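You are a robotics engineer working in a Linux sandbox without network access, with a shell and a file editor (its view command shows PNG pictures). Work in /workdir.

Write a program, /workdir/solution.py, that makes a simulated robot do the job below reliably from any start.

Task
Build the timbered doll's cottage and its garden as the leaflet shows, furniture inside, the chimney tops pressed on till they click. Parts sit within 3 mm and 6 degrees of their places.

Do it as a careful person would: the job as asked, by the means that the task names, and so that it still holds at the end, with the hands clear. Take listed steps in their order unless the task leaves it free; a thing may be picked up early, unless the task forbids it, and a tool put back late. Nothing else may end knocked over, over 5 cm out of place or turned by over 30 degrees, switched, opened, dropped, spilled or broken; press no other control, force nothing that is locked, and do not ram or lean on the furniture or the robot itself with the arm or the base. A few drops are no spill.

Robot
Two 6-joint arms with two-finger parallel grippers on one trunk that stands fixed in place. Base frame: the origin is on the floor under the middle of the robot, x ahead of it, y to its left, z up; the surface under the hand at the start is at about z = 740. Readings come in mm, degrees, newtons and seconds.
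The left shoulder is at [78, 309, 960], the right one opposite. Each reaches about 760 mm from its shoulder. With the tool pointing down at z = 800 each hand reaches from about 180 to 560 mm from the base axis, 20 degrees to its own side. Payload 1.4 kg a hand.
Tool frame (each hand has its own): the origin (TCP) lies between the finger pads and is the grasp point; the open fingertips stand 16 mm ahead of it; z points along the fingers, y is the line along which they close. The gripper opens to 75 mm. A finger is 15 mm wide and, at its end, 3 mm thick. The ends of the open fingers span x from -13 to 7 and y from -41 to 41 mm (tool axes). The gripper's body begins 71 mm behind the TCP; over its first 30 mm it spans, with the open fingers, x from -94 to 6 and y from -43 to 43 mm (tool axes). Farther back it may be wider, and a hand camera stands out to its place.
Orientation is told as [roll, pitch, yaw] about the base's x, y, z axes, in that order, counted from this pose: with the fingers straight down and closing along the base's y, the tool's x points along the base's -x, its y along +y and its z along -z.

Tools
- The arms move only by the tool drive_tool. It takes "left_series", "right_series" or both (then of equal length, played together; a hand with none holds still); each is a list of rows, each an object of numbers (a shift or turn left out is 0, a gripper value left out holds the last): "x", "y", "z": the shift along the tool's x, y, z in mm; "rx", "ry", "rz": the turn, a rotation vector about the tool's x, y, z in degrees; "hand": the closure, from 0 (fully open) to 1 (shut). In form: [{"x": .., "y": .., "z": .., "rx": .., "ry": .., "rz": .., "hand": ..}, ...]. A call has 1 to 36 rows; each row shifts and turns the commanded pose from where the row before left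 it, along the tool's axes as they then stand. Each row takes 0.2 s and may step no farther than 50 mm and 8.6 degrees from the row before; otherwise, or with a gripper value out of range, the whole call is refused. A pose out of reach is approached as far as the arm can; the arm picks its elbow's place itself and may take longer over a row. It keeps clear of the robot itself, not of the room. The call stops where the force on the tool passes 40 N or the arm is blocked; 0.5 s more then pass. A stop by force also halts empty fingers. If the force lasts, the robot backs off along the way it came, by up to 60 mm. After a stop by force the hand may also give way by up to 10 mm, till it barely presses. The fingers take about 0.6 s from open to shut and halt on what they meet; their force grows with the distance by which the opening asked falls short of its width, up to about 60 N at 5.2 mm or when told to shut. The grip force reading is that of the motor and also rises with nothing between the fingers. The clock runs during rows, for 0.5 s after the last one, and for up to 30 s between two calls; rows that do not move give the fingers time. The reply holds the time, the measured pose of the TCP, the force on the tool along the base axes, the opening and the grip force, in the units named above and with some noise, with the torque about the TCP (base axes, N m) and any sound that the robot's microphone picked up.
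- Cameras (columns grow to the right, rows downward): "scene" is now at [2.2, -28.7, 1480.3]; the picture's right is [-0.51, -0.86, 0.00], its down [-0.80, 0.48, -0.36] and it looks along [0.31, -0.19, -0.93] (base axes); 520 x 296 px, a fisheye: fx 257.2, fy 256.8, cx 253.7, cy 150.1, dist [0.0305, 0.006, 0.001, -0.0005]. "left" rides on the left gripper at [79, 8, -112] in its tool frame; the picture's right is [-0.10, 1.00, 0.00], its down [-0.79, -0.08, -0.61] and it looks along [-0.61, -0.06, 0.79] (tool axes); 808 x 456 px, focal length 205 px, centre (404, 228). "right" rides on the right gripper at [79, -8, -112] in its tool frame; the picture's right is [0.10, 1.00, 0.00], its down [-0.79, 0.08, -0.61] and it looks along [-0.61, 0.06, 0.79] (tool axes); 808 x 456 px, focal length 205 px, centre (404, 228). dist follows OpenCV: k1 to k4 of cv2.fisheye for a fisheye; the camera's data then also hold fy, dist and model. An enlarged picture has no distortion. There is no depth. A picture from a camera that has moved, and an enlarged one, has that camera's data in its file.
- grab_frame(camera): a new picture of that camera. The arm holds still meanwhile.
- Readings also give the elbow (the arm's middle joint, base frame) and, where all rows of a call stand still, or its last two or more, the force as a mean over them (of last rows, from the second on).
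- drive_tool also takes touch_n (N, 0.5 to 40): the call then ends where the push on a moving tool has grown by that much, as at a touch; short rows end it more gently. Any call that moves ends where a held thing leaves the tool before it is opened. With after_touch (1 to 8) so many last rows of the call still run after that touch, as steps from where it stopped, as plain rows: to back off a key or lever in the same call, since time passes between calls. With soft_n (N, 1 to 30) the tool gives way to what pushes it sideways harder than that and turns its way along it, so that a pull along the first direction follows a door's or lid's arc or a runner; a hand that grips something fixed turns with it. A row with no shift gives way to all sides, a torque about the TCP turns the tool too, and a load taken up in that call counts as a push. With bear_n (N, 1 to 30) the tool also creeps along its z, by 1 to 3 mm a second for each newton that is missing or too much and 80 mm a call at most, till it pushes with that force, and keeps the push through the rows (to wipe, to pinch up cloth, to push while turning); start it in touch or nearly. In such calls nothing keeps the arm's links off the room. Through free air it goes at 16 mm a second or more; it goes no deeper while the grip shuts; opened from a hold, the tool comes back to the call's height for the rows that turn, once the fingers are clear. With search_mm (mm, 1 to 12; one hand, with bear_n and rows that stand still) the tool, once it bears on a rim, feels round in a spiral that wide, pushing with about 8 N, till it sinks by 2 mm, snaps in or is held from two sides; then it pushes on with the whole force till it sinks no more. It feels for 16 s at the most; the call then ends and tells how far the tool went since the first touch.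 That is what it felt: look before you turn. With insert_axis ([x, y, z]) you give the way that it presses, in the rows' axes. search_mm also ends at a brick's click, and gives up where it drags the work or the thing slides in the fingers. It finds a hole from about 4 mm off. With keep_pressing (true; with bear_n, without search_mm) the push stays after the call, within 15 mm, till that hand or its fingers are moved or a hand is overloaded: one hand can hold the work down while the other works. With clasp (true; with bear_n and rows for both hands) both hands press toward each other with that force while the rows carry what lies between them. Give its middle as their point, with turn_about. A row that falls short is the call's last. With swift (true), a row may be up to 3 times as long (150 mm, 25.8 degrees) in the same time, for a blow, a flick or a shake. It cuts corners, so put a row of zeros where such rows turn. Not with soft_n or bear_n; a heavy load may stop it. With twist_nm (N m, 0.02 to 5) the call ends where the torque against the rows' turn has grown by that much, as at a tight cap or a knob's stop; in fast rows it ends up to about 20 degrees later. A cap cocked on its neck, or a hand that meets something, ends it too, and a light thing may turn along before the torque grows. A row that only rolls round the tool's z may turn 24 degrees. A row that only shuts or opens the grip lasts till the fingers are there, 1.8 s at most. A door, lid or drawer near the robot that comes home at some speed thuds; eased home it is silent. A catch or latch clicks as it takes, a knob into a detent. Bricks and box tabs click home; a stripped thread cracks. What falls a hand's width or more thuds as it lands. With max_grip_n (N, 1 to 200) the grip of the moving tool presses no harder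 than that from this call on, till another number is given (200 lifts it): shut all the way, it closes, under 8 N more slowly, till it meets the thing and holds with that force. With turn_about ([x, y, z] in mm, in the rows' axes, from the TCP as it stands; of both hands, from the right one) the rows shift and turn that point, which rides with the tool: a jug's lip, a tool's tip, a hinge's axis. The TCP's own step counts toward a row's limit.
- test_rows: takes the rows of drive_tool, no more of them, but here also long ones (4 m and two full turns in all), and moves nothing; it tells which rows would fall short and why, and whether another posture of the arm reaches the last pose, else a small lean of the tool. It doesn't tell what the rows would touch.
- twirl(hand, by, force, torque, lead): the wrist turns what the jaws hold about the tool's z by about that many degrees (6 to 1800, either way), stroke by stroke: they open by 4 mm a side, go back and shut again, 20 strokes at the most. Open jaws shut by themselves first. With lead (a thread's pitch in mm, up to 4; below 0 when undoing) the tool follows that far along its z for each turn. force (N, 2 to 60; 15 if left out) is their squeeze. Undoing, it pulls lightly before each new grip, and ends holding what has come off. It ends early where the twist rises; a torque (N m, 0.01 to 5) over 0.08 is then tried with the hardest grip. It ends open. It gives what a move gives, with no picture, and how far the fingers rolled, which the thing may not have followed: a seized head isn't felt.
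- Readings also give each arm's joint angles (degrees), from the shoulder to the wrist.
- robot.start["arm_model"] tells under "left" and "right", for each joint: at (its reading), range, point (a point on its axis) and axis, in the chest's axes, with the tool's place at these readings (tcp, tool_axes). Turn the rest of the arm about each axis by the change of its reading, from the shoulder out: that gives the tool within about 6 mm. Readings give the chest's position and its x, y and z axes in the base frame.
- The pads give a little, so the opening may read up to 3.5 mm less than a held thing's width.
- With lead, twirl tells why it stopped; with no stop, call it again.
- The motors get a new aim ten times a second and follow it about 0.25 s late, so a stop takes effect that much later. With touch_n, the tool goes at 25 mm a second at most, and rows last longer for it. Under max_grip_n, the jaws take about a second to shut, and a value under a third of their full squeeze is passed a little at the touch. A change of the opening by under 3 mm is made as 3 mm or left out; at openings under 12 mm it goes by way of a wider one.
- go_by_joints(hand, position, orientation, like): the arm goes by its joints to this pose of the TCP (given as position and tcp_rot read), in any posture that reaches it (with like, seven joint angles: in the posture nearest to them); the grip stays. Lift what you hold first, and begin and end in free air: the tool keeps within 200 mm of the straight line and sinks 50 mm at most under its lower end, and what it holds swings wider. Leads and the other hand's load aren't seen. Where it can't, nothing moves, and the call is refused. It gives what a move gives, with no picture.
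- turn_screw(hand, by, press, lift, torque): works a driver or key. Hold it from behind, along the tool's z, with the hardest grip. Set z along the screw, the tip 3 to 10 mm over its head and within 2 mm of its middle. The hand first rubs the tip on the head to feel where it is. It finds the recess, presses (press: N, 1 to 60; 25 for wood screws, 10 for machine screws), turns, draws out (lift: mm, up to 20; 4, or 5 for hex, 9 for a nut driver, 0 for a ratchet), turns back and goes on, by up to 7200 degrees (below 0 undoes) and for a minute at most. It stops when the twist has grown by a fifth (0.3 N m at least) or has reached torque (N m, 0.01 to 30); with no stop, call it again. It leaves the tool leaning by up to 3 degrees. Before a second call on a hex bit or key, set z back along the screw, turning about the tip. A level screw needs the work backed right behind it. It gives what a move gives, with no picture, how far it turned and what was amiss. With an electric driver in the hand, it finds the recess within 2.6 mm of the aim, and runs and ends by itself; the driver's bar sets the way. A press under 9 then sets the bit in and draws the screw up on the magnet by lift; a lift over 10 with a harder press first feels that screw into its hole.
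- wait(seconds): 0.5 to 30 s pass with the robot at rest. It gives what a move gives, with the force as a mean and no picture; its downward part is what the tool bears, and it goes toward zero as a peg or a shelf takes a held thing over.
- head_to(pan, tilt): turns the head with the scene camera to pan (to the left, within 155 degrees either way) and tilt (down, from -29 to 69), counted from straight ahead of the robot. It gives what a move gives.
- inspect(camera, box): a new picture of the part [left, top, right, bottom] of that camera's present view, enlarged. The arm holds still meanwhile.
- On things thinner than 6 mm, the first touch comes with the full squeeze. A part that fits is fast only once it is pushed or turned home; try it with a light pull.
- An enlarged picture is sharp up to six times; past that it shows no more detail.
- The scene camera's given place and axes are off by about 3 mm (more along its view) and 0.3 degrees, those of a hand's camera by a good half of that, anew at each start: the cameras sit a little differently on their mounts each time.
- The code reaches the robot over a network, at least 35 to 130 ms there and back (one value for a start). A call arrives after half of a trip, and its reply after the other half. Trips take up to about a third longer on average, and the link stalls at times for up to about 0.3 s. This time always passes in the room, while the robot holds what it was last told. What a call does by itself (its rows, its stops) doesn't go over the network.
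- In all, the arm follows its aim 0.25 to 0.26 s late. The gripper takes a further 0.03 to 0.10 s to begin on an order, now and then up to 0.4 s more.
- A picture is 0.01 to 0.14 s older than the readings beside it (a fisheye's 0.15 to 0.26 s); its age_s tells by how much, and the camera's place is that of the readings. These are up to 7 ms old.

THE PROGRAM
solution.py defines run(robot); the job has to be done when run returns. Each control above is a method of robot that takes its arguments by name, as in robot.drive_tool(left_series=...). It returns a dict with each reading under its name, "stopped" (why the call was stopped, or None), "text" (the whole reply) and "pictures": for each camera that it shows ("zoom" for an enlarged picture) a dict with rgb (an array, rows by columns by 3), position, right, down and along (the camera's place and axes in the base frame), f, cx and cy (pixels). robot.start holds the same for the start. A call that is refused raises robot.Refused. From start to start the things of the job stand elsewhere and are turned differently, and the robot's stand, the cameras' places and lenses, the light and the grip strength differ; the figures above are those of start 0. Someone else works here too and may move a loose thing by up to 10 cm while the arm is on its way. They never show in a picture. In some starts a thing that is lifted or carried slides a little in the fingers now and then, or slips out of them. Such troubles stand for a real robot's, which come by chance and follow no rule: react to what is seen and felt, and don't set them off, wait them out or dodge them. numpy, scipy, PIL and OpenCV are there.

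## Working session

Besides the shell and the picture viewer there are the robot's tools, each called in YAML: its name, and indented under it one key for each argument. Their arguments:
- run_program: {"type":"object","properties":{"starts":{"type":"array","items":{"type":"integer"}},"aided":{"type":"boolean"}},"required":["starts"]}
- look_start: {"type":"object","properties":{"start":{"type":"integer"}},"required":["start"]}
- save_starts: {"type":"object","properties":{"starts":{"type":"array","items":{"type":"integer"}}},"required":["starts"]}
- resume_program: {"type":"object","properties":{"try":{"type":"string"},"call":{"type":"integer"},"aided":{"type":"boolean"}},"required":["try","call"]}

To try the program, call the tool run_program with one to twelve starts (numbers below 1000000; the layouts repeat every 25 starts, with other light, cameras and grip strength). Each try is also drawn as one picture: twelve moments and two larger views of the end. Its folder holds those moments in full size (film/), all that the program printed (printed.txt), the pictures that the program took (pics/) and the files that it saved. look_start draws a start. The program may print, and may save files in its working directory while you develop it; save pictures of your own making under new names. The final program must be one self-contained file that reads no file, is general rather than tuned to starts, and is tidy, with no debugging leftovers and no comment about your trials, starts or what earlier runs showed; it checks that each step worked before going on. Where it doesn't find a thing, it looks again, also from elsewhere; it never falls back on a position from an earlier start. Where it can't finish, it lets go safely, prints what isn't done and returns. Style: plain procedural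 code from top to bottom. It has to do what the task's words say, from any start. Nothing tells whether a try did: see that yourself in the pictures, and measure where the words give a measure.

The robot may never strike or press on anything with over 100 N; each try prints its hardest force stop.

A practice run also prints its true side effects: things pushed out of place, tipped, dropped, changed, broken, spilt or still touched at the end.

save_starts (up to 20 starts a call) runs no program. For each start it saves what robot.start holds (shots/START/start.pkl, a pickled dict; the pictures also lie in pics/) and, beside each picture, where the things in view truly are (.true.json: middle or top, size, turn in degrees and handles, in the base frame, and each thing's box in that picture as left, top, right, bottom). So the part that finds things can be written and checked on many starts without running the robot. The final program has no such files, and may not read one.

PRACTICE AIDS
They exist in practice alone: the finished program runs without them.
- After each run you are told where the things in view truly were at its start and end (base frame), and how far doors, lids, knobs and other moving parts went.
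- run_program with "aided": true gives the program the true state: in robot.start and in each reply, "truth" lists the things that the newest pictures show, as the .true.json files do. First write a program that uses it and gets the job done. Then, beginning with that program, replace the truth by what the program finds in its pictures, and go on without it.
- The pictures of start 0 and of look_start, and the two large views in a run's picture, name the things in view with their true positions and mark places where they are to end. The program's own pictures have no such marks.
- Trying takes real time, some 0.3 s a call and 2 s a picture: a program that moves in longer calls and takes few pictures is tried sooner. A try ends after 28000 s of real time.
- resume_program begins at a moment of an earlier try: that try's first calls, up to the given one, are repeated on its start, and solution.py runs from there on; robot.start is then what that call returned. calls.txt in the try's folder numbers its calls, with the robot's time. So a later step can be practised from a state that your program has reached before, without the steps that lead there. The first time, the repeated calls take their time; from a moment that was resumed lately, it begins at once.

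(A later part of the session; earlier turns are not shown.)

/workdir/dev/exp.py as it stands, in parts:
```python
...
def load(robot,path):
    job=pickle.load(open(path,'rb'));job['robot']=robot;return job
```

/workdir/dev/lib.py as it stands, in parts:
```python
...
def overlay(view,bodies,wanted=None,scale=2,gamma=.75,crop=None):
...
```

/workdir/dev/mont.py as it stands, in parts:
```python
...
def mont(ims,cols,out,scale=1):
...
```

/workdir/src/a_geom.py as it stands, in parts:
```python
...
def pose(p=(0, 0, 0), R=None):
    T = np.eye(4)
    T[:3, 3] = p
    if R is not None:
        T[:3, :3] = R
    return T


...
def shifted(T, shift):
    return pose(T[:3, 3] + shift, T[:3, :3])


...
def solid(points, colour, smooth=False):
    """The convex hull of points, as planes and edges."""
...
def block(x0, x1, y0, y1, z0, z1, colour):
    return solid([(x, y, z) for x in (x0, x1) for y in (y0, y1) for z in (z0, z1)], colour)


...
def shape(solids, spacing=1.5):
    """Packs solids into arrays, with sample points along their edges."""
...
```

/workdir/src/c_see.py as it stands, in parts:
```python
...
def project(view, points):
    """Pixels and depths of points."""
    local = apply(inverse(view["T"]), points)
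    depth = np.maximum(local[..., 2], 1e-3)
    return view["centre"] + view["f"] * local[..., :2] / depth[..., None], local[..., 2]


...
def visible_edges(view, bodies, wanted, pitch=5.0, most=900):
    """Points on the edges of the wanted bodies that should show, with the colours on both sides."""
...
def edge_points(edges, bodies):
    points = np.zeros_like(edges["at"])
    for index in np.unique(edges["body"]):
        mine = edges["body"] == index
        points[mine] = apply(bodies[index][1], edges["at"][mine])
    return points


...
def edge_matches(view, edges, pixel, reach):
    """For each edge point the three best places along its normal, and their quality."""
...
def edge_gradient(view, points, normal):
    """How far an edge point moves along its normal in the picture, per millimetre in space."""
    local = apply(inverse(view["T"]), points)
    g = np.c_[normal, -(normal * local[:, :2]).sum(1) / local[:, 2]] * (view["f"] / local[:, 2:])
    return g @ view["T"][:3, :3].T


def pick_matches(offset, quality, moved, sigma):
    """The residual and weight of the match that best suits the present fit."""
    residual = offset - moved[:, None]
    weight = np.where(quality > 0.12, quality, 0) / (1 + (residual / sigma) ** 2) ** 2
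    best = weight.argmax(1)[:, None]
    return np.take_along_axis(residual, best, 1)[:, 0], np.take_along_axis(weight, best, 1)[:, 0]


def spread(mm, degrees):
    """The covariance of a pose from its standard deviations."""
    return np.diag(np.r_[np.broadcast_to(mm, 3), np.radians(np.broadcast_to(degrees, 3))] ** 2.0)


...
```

run_program:
  starts: [5,0,3,10]

```text
start 5: the program ran to its end; ended at 97 s after 58 calls; force stops 0; side effects: none; picture: runs/012_start5/film.png
truly, at the start (base frame, mm): long wall panel middle [478.0, 152.0, 778.0], turned -90.0 degrees; red door panel middle [426.0, 240.0, 778.0], turned -90.0 degrees; side wall panel middle [374.0, 120.0, 778.0], turned -90.0 degrees; window panel middle [374.0, 240.0, 778.0], turned -90.0 degrees; side wall panel middle [426.0, 120.0, 778.0], turned -90.0 degrees; window panel middle [322.0, 102.0, 778.0], turned -90.0 degrees; brick fireplace middle [425.0, 192.0, 772.0], turned -99.0 degrees; stair flight middle [463.0, 276.0, 773.0], turned -37.0 degrees; loft floor middle [233.0, 110.0, 763.0], turned 76.0 degrees; gable panel middle [318.0, -295.0, 774.0], turned -90.0 degrees; gable panel middle [370.0, -295.0, 774.0], turned -90.0 degrees; attic cot middle [387.0, -447.0, 757.0], turned 106.0 degrees; slate roof middle [450.0, -330.0, 788.0], turned -90.0 degrees; chimney stack middle [271.0, -416.0, 764.0], turned -54.0 degrees; picket fence middle [288.0, -25.0, 763.0], turned -90.0 degrees; picket fence middle [288.0, -135.0, 763.0], turned -90.0 degrees
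truly, at the end (base frame, mm): long wall panel middle [478.0, 152.0, 778.0], turned -90.0 degrees; red door panel middle [426.0, 240.0, 778.0], turned -90.0 degrees; side wall panel middle [374.0, 120.0, 778.0], turned -90.0 degrees; window panel middle [374.0, 240.0, 778.0], turned -90.0 degrees; side wall panel middle [426.0, 120.0, 778.0], turned -90.0 degrees; window panel middle [322.0, 102.0, 778.0], turned -90.0 degrees; brick fireplace middle [425.0, 192.0, 772.0], turned -99.0 degrees; stair flight middle [463.0, 276.0, 773.0], turned -37.0 degrees; loft floor middle [233.0, 110.0, 763.0], turned 76.0 degrees; gable panel middle [318.0, -295.0, 774.0], turned -90.0 degrees; gable panel middle [370.0, -295.0, 774.0], turned -90.0 degrees; attic cot middle [387.0, -447.0, 757.0], turned 106.0 degrees; slate roof middle [450.0, -330.0, 788.0], turned -90.0 degrees; chimney stack middle [271.0, -416.0, 764.0], turned -54.0 degrees; picket fence middle [288.0, -25.0, 763.0], turned -90.0 degrees; picket fence middle [288.0, -135.0, 763.0], turned -90.0 degrees
kit True [447.42 -74.38 746.07]
mount 0.4962962962962963 [ 1.49  0.61 -0.29]
left 0.91 [-0.24  0.22  0.11  0.38  1.99 -0.68]
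left 0.91 [ 0.04  0.15  0.23  0.35  1.66 -0.21]
left 0.89 [ 0.08  0.11  0.28  0.26  1.66 -0.28]
left 0.91 [ 0.05  0.48  0.72 -0.23  1.64 -0.36]
left 0.93 [ 0.13  0.39  0.72 -0.04  1.69 -0.33]
left 0.83 [ 0.1   0.56  0.96 -0.36  1.66 -0.36]
mount 0.6074074074074074 [-0.61  0.58 -0.48]
right 0.86 [0.33 1.38 0.24 0.89 0.85 0.93]
right 0.89 [ 0.44 -0.58  0.65  2.5   0.9   1.19]
right 0.89 [ 0.02 -0.77  1.15  2.38  1.36  0.36]
right 0.92 [ 0.07  0.41 -0.29  3.24  1.11  0.29]
right 0.93 [ 0.19  0.39 -0.37  3.29  1.09  0.31]
right 0.8 [ 0.24  0.25 -0.47  3.12  1.06  0.3 ]
51.23271608352661

start 0: the program ran to its end; ended at 98 s after 58 calls; force stops 0; side effects: none; picture: runs/012_start0/film.png
truly, at the start (base frame, mm): long wall panel middle [628.0, 152.0, 778.0], turned -90.0 degrees; red door panel middle [576.0, 240.0, 778.0], turned -90.0 degrees; side wall panel middle [524.0, 120.0, 778.0], turned -90.0 degrees; window panel middle [524.0, 240.0, 778.0], turned -90.0 degrees; side wall panel middle [576.0, 120.0, 778.0], turned -90.0 degrees; window panel middle [472.0, 102.0, 778.0], turned -90.0 degrees; brick fireplace middle [514.0, 304.0, 772.0], turned -99.0 degrees; stair flight middle [404.0, 326.0, 764.0], turned 161.0 degrees; loft floor middle [392.0, 155.0, 763.0], turned -90.0 degrees; gable panel middle [468.0, -295.0, 774.0], turned -90.0 degrees; gable panel middle [520.0, -295.0, 774.0], turned -90.0 degrees; attic cot middle [331.0, -411.0, 755.0], turned -20.0 degrees; slate roof middle [600.0, -330.0, 788.0], turned -90.0 degrees; chimney stack middle [390.0, -439.0, 764.0], turned 139.0 degrees; picket fence middle [438.0, -25.0, 763.0], turned -90.0 degrees; picket fence middle [438.0, -135.0, 763.0], turned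 -90.0 degrees
truly, at the end (base frame, mm): long wall panel middle [628.0, 152.0, 778.0], turned -90.0 degrees; red door panel middle [576.0, 240.0, 778.0], turned -90.0 degrees; side wall panel middle [524.0, 120.0, 778.0], turned -90.0 degrees; window panel middle [524.0, 240.0, 778.0], turned -90.0 degrees; side wall panel middle [576.0, 120.0, 778.0], turned -90.0 degrees; window panel middle [472.0, 102.0, 778.0], turned -90.0 degrees; brick fireplace middle [514.0, 304.0, 772.0], turned -99.0 degrees; stair flight middle [404.0, 326.0, 764.0], turned 161.0 degrees; loft floor middle [392.0, 155.0, 763.0], turned -90.0 degrees; gable panel middle [468.0, -295.0, 774.0], turned -90.0 degrees; gable panel middle [520.0, -295.0, 774.0], turned -90.0 degrees; attic cot middle [331.0, -411.0, 755.0], turned -20.0 degrees; slate roof middle [600.0, -330.0, 788.0], turned -90.0 degrees; chimney stack middle [390.0, -439.0, 764.0], turned 139.0 degrees; picket fence middle [438.0, -25.0, 763.0], turned -90.0 degrees; picket fence middle [438.0, -135.0, 763.0], turned -90.0 degrees
kit True [590.18 -76.77 747.19]
mount 0.5 [-1.67 -0.13 -0.63]
left 0.87 [-0.1  -0.73  0.09 -0.58  1.83  0.13]
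left 0.85 [ 0.37  0.39  0.25 -1.92  2.09  0.62]
left 0.89 [ 0.18  0.37  0.34 -2.02  1.98  0.35]
left 0.88 [ 0.16  0.16  0.44 -2.1   2.02  0.24]
left 0.92 [ 0.3  -0.02  0.31 -2.29  2.18  0.28]
left 0.85 [ 0.3   0.    0.27 -2.62  2.06  0.28]
mount 0.6124031007751938 [-0.17  0.29  1.78]
right 0.86 [ 0.8  -1.34 -0.12 -1.36  0.24 -2.44]
right 0.88 [-0.09 -0.4  -0.84 -1.35 -0.22 -3.35]
right 0.87 [-0.1  -0.39 -0.8  -1.56 -0.31 -3.49]
right 0.9 [-0.19  0.32  0.23 -3.23 -0.57 -3.56]
right 0.91 [-0.13  0.35  0.31 -3.26 -0.56 -3.51]
right 0.79 [-0.16  0.15  0.3  -3.22 -0.63 -3.5 ]
50.89268732070923

start 3: the program ran to its end; ended at 98 s after 58 calls; force stops 0; side effects: none; picture: runs/012_start3/film.png
truly, at the start (base frame, mm): long wall panel middle [528.0, 302.0, 778.0], turned -90.0 degrees; red door panel middle [476.0, 390.0, 778.0], turned -90.0 degrees; side wall panel middle [424.0, 270.0, 778.0], turned -90.0 degrees; window panel middle [424.0, 390.0, 778.0], turned -90.0 degrees; side wall panel middle [476.0, 270.0, 778.0], turned -90.0 degrees; window panel middle [372.0, 252.0, 778.0], turned -90.0 degrees; brick fireplace middle [513.0, 457.0, 772.0], turned 107.0 degrees; stair flight middle [254.0, 83.0, 773.0], turned 125.0 degrees; loft floor middle [292.0, 305.0, 763.0], turned -90.0 degrees; gable panel middle [368.0, -145.0, 774.0], turned -90.0 degrees; gable panel middle [420.0, -145.0, 774.0], turned -90.0 degrees; attic cot middle [343.0, -62.0, 757.0], turned 98.0 degrees; slate roof middle [495.0, -299.0, 788.0], turned 53.0 degrees; chimney stack middle [314.0, -148.0, 764.0], turned 72.0 degrees; picket fence middle [338.0, 125.0, 763.0], turned -90.0 degrees; picket fence middle [338.0, 15.0, 763.0], turned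 -90.0 degrees
truly, at the end (base frame, mm): long wall panel middle [528.0, 302.0, 778.0], turned -90.0 degrees; red door panel middle [476.0, 390.0, 778.0], turned -90.0 degrees; side wall panel middle [424.0, 270.0, 778.0], turned -90.0 degrees; window panel middle [424.0, 390.0, 778.0], turned -90.0 degrees; side wall panel middle [476.0, 270.0, 778.0], turned -90.0 degrees; window panel middle [372.0, 252.0, 778.0], turned -90.0 degrees; brick fireplace middle [513.0, 457.0, 772.0], turned 107.0 degrees; stair flight middle [254.0, 83.0, 773.0], turned 125.0 degrees; loft floor middle [292.0, 305.0, 763.0], turned -90.0 degrees; gable panel middle [368.0, -145.0, 774.0], turned -90.0 degrees; gable panel middle [420.0, -145.0, 774.0], turned -90.0 degrees; attic cot middle [343.0, -62.0, 757.0], turned 98.0 degrees; slate roof middle [495.0, -299.0, 788.0], turned 53.0 degrees; chimney stack middle [314.0, -148.0, 764.0], turned 72.0 degrees; picket fence middle [338.0, 125.0, 763.0], turned -90.0 degrees; picket fence middle [338.0, 15.0, 763.0], turned -90.0 degrees
kit True [499.09  69.59 751.35]
mount 0.6090225563909775 [-2.85 -0.42  1.99]
left 0.88 [-1.24  0.01 -0.1   0.31 -0.68  1.96]
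left 0.9 [-0.46 -0.39  0.32  0.29 -0.61  3.12]
left 0.89 [-0.78 -0.51  0.59  0.19 -0.74  2.63]
left 0.88 [-0.4   0.76 -0.44  0.51 -0.57  2.86]
left 0.94 [-0.29  0.75 -0.63  0.62 -0.56  2.89]
left 0.82 [-0.16  0.53 -0.71  0.29 -0.62  2.95]
mount 0.5769230769230769 [-2.12 -0.16  3.03]
right 0.9 [-0.75  0.07 -0.1   0.29  0.44  1.18]
right 0.9 [ 0.21  0.41 -0.06  0.34  0.29  2.42]
right 0.89 [ 0.21  0.28 -0.02  0.27  0.23  2.3 ]
right 0.93 [ 0.32  0.87  0.53 -0.46  0.24  2.26]
right 0.93 [ 0.35  0.84  0.5  -0.28  0.26  2.28]
right 0.87 [ 0.34  0.84  0.66 -0.41  0.28  2.23]
51.369476556777954

start 10: the program ran to its end; ended at 98 s after 58 calls; force stops 0; side effects: none; picture: runs/012_start10/film.png
truly, at the start (base frame, mm): long wall panel middle [578.0, 152.0, 778.0], turned -90.0 degrees; red door panel middle [526.0, 240.0, 778.0], turned -90.0 degrees; side wall panel middle [474.0, 120.0, 778.0], turned -90.0 degrees; window panel middle [474.0, 240.0, 778.0], turned -90.0 degrees; side wall panel middle [526.0, 120.0, 778.0], turned -90.0 degrees; window panel middle [422.0, 102.0, 778.0], turned -90.0 degrees; brick fireplace middle [429.0, 270.0, 772.0], turned -77.0 degrees; stair flight middle [565.0, 301.0, 773.0], turned -166.0 degrees; loft floor middle [342.0, 155.0, 763.0], turned -90.0 degrees; gable panel middle [418.0, -295.0, 774.0], turned -90.0 degrees; gable panel middle [470.0, -295.0, 774.0], turned -90.0 degrees; attic cot middle [307.0, -370.0, 757.0], turned -152.0 degrees; slate roof middle [550.0, -330.0, 788.0], turned -90.0 degrees; chimney stack middle [321.0, -239.0, 764.0], turned 41.0 degrees; picket fence middle [388.0, -25.0, 763.0], turned -90.0 degrees; picket fence middle [388.0, -135.0, 763.0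], turned -90.0 degrees
truly, at the end (base frame, mm): long wall panel middle [578.0, 152.0, 778.0], turned -90.0 degrees; red door panel middle [526.0, 240.0, 778.0], turned -90.0 degrees; side wall panel middle [474.0, 120.0, 778.0], turned -90.0 degrees; window panel middle [474.0, 240.0, 778.0], turned -90.0 degrees; side wall panel middle [526.0, 120.0, 778.0], turned -90.0 degrees; window panel middle [422.0, 102.0, 778.0], turned -90.0 degrees; brick fireplace middle [429.0, 270.0, 772.0], turned -77.0 degrees; stair flight middle [565.0, 301.0, 773.0], turned -166.0 degrees; loft floor middle [342.0, 155.0, 763.0], turned -90.0 degrees; gable panel middle [418.0, -295.0, 774.0], turned -90.0 degrees; gable panel middle [470.0, -295.0, 774.0], turned -90.0 degrees; attic cot middle [307.0, -370.0, 757.0], turned -152.0 degrees; slate roof middle [550.0, -330.0, 788.0], turned -90.0 degrees; chimney stack middle [321.0, -239.0, 764.0], turned 41.0 degrees; picket fence middle [388.0, -25.0, 763.0], turned -90.0 degrees; picket fence middle [388.0, -135.0, 763.0], turned -90.0 degrees
kit True [546.87 -79.91 752.89]
mount 0.5298507462686567 [-2.43 -1.    0.13]
left 0.91 [-0.34  0.39 -0.02  0.89  1.43  0.26]
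left 0.88 [ 0.07 -0.44  0.58  0.89  1.25  0.77]
left 0.89 [ 0.1  -0.68  0.6   0.77  1.28  0.68]
left 0.89 [ 0.14 -0.35  0.7   0.89  1.27  0.7 ]
left 0.94 [ 0.17 -0.5   0.33  1.46  1.27  0.72]
left 0.88 [ 0.16 -0.01  0.74  0.53  1.23  0.71]
mount 0.6412213740458015 [-1.55 -0.02  1.25]
right 0.88 [ 0.36 -1.1  -0.48 -0.92 -0.48 -1.44]
right 0.9 [ 0.36  0.17 -0.52 -2.21 -0.48 -1.45]
right 0.88 [-0.2   0.05  0.32 -2.55 -0.66 -2.3 ]
right 0.92 [-0.28  0.22  0.06 -2.31 -0.96 -2.27]
right 0.92 [-0.26  0.3   0.17 -2.47 -1.02 -2.27]
right 0.8 [-0.23  0.16  0.02 -2.65 -1.15 -2.22]
51.178932428359985
```

```bash
cd /workdir; nproc; cat > dev/f4.py <<'E'
from pmodel import *
GREY=(85,85,82)
ZS=[16,14.5,8,2,-4,-10,-16,-23,-30,-42]
P={}
F=np.array(FINGER)[::-1]
for k,z in enumerate(ZS): P['r%d'%k]=np.interp(z,F[:,0],F[:,1]);P['t%d'%k]=np.interp(z,F[:,0],F[:,2])
P.update(xf=6.3,xf0=5.5,i0=.01,i1=.0,j=1.)
@cached
def m_finger(P,s):
    def sec(k):
        f=P['xf0'] if k==0 else P['xf'];r=P['r%d'%k];i=P['i0'] if k==0 else P['i1']
        return [(x,s*y,ZS[k]) for x,y in((f,i),(f,P['t%d'%k]),(r,i),(r,P['t%d'%k]))]
    return [solid(sec(k)+sec(k+1),GREY) for k in range(len(ZS)-1)]
body=shape([block(-98,9,-66,66,-86,-36,MASK)],30)
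G=[]
for f in sorted(glob.glob('runs/012_*/fingers.pkl')):
    FV=pickle.load(open(f,'rb'))
    for k in(0,3):
        g=[(w,dict(v,image=v['image'].astype(np.float32))) for h,w,v in FV[k:k+3]];G.append(dict(v=g,T0=g[0][1]['T'].copy(),T=g[0][1]['T'].copy()))
print([[w for w,v in g['v']] for g in G])
def build(P,w): return [(m_finger(P,s),pose((0,s*w/2,0))) for s in(-1,1)]+[(body,np.eye(4))]
for g in G:
    w,v=g['v'][2];g['T']=fit([v],build(P,w),(0,1),g['T'],spread(2,.02),True,(12,8,5,3),20)[0]
free=[k for k in P if k[0] in'rt' and k not in('r9','r8','t9')]+['xf0','i0','i1']
from scipy.spatial import cKDTree
for reach in(8,6,5,4,3,3,3,2):
    data=[];n=3*len(G)+len(free)
    dP=[{**P,k:P[k]+.002} for k in free]
    for gi,g in enumerate(G):
        for w,v in g['v']:
            v['T']=g['T'];B=build(P,w);e=visible_edges(v,B,(0,1),3,2500);pts=edge_points(e,B);px=project(v,pts)[0]
            off,q=edge_matches(v,e,px,reach);gr=edge_gradient(v,pts,e['normal']);J=np.zeros((len(pts),n));J[:,3*gi:3*gi+3]=-gr
            for j,Q in enumerate(dP):
                Bj=build(Q,w)
                for b in(0,1):
                    m=e['body']==b;at=Bj[b][0]['at'];dd,ii=cKDTree(at).query(e['at'][m]);d=at[ii]-e['at'][m];d[dd>.01]=0;J[m,3*len(G)+j]=(d*gr[m]).sum(1)/.002
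            data.append((J,off,q))
    J,off,q=(np.concatenate(c) for c in zip(*data));x=np.zeros(n)
    for sig in np.geomspace(reach*.8,max(.8,reach*.3),6):
        r,w=pick_matches(off,q,J@x,sig);x+=np.linalg.solve(J.T@(J*w[:,None])+np.eye(n)*4,J.T@(w*r)-4*x)
    for gi,g in enumerate(G): g['T']=shifted(g['T'],x[3*gi:3*gi+3])
    for j,k in enumerate(free): P[k]+=x[3*len(G)+j]
    print((w>.1).mean(),np.mean([g['T'][:3,3]-g['T0'][:3,3] for g in G],0))
print({k:round(float(v),2) for k,v in P.items()});print(np.array([g['T'][:3,3] for g in G]))
mont([overlay(v,build(P,w),(0,1),scale=1,gamma=.6) for g in G[:2] for w,v in g['v'][::-1]],3,'v/a.png',.7)
E
python3 dev/f4.py
```

```text
2
[[29.6, 0.0, 74.7], [30.5, 0.0, 74.8], [30.0, 0.0, 74.6], [30.2, 0.0, 74.8], [30.4, 0.0, 75.0], [30.0, 0.0, 74.6], [30.4, 0.0, 74.6], [30.1, 0.0, 74.9]]
0.8927259368111683 [-1.9  -0.02  2.16]
0.7783291976840364 [-2.1  -0.03  2.51]
0.7510373443983402 [-2.15 -0.03  2.58]
0.7034596375617792 [-2.19 -0.03  2.66]
0.6418642681929682 [-2.21 -0.03  2.68]
0.6480129764801298 [-2.22 -0.03  2.7 ]
0.6499189627228525 [-2.22 -0.03  2.7 ]
0.6245954692556634 [-2.23 -0.03  2.73]
{'r0': -6.28, 't0': 1.61, 'r1': -7.56, 't1': 1.62, 'r2': -13.32, 't2': 2.81, 'r3': -18.59, 't3': 3.85, 'r4': -22.62, 't4': 4.95, 'r5': -28.5, 't5': 5.88, 'r6': -33.5, 't6': 7.8, 'r7': -40.5, 't7': 10.89, 'r8': -47.5, 't8': 13.68, 'r9': -62.0, 't9': 19.5, 'xf': 6.3, 'xf0': 4.28, 'i0': -0.28, 'i1': -0.34, 'j': 1.0}
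[[  77.05    6.57 -111.18]
 [  77.37   -6.67 -108.65]
 [  75.66    7.91 -110.28]
 [  76.34   -8.06 -109.03]
 [  75.1     8.54 -108.63]
 [  75.79   -8.3  -106.77]
 [  78.84    9.23 -111.45]
 [  77.51   -7.56 -110.87]]
```

View /workdir/v/a.png

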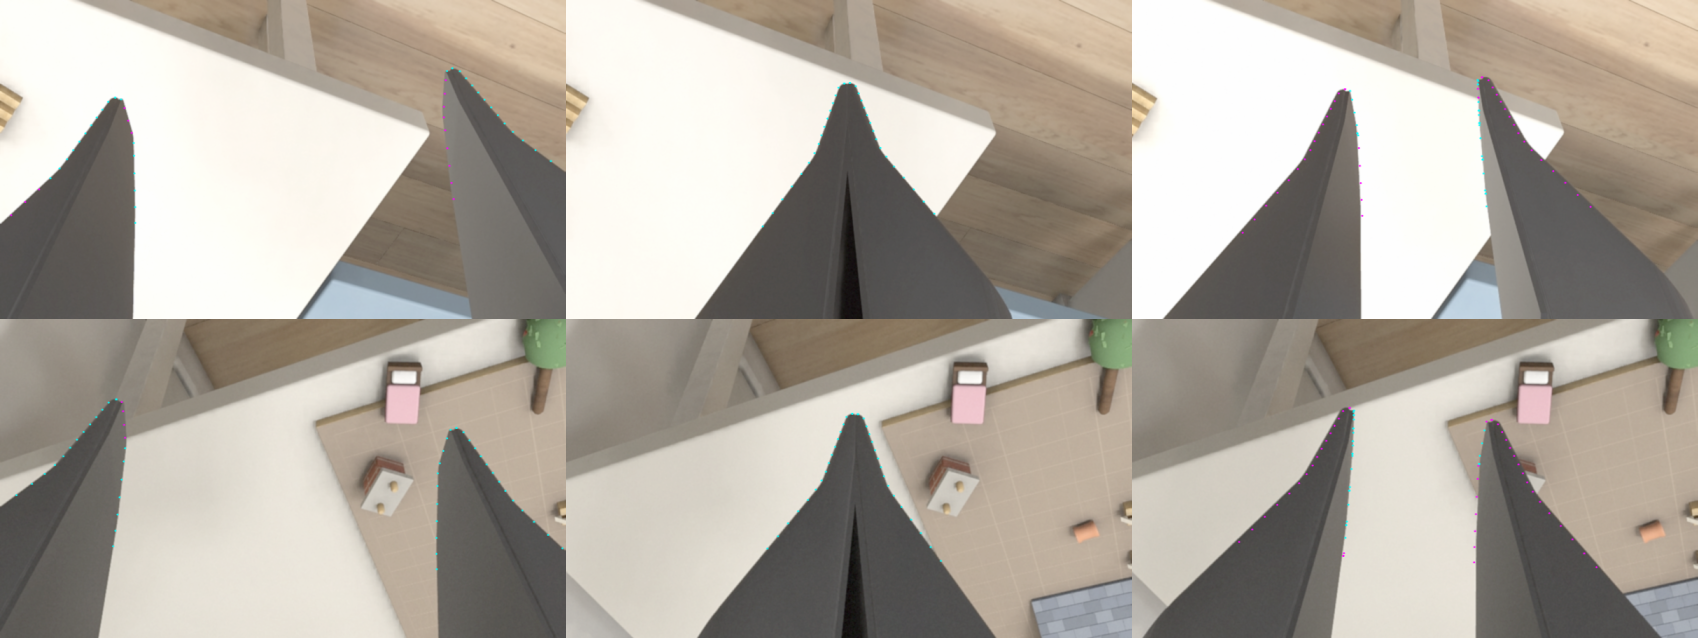

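```bash
cd /workdir; ls; wc src/*.py dev/*.py; cat solution.py; cat exp.py 2>/dev/null || cat dev/exp.py
```

```text
dev
pics
runs
shots
solution.py
src
start0
tab.py
v
  171   814  5910 src/a_geom.py
  211  1786 11345 src/b_kit.py
  223  1343 11094 src/c_see.py
  164  1074  7872 src/d_arm.py
  228  1417 10859 src/e_plan.py
   71   340  2614 src/f_move.py
  163  1007  8427 src/g_look.py
   27    62  1466 dev/exp.py
   39   115  2359 dev/explore.py
   12    40   497 dev/f1.py
   17   197  1293 dev/f2.py
   39   136  2264 dev/f3.py
   45   163  2518 dev/f4.py
   42   128  2450 dev/fitmodel.py
   42    93  2026 dev/kin.py
   43   130  3166 dev/lib.py
   48   130  2324 dev/mini.py
   13    49   664 dev/mont.py
  138   341  9549 dev/pmodel.py
    8    23   443 dev/show.py
   11    30   481 dev/t.py
   23    78  1139 dev/world.py
 1778  9496 90760 total
import sys; sys.path.insert(0,'/workdir/dev')
from exp import *
def run(robot):
    t=time.time()
    job=begin(robot);save(job);print(time.time()-t)
from lib import *
import lib
def begin(robot):
    job={'robot':robot,'arms':{h:make_arm(robot.start,h) for h in HANDS},'dice':np.random.default_rng(0),'parts':[],'eye':np.eye(4),'kit':pose((520,0,749)),
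         'unsure':[(shape([block(-290,80,-500,500,0,85,MASK)],999),np.eye(4))]}
    hold=list(HOLDERS)
    for k,goal,depth in STEPS:
        p={'kind':k,'goal':goal,'depth':depth,'T':None,'hand':None}
        for h in hold:
            if h[0]==k: p['T']=flat_pose(h[1],h[2]);hold.remove(h);break
        job['parts'].append(p)
    for h,s in(('left',1),('right',-1)):
        a=job['arms'][h];a['kit']=inverse(job['kit']);a['park']=solve_joints(a,pose([200,420*s,980],turn(Z,30*s)@DOWN))[0]
        drive(job,h,eased(a['q'],a['park'],70))
    print('kit',find_kit(job),job['kit'][:3,3])
    FV=[]
    for h in HANDS:
        a=job['arms'][h];m0=a['mount']
        for w in(30,0,75):
            set_opening(job,h,w);v=hand_picture(job,h,apply(tool_of(a),box_corners((-10,-50,-25),(10,50,22))));v['T']=m0;v['image']=v['image'].astype(np.uint8);FV.append((h,a['width'],v))
        v,f=calibrate_mount(job,h);print('mount',f,twist_between(m0,a['mount'])[:3])
        calibrate_arm(job,h);travel(job,h,a['park'])
    pickle.dump(FV,open('fingers.pkl','wb'))
    return job
def save(job,name='job.pkl'): pickle.dump({k:v for k,v in job.items() if k!='robot'},open(name,'wb'))
def load(robot,path):
    job=pickle.load(open(path,'rb'));job['robot']=robot;return job
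```

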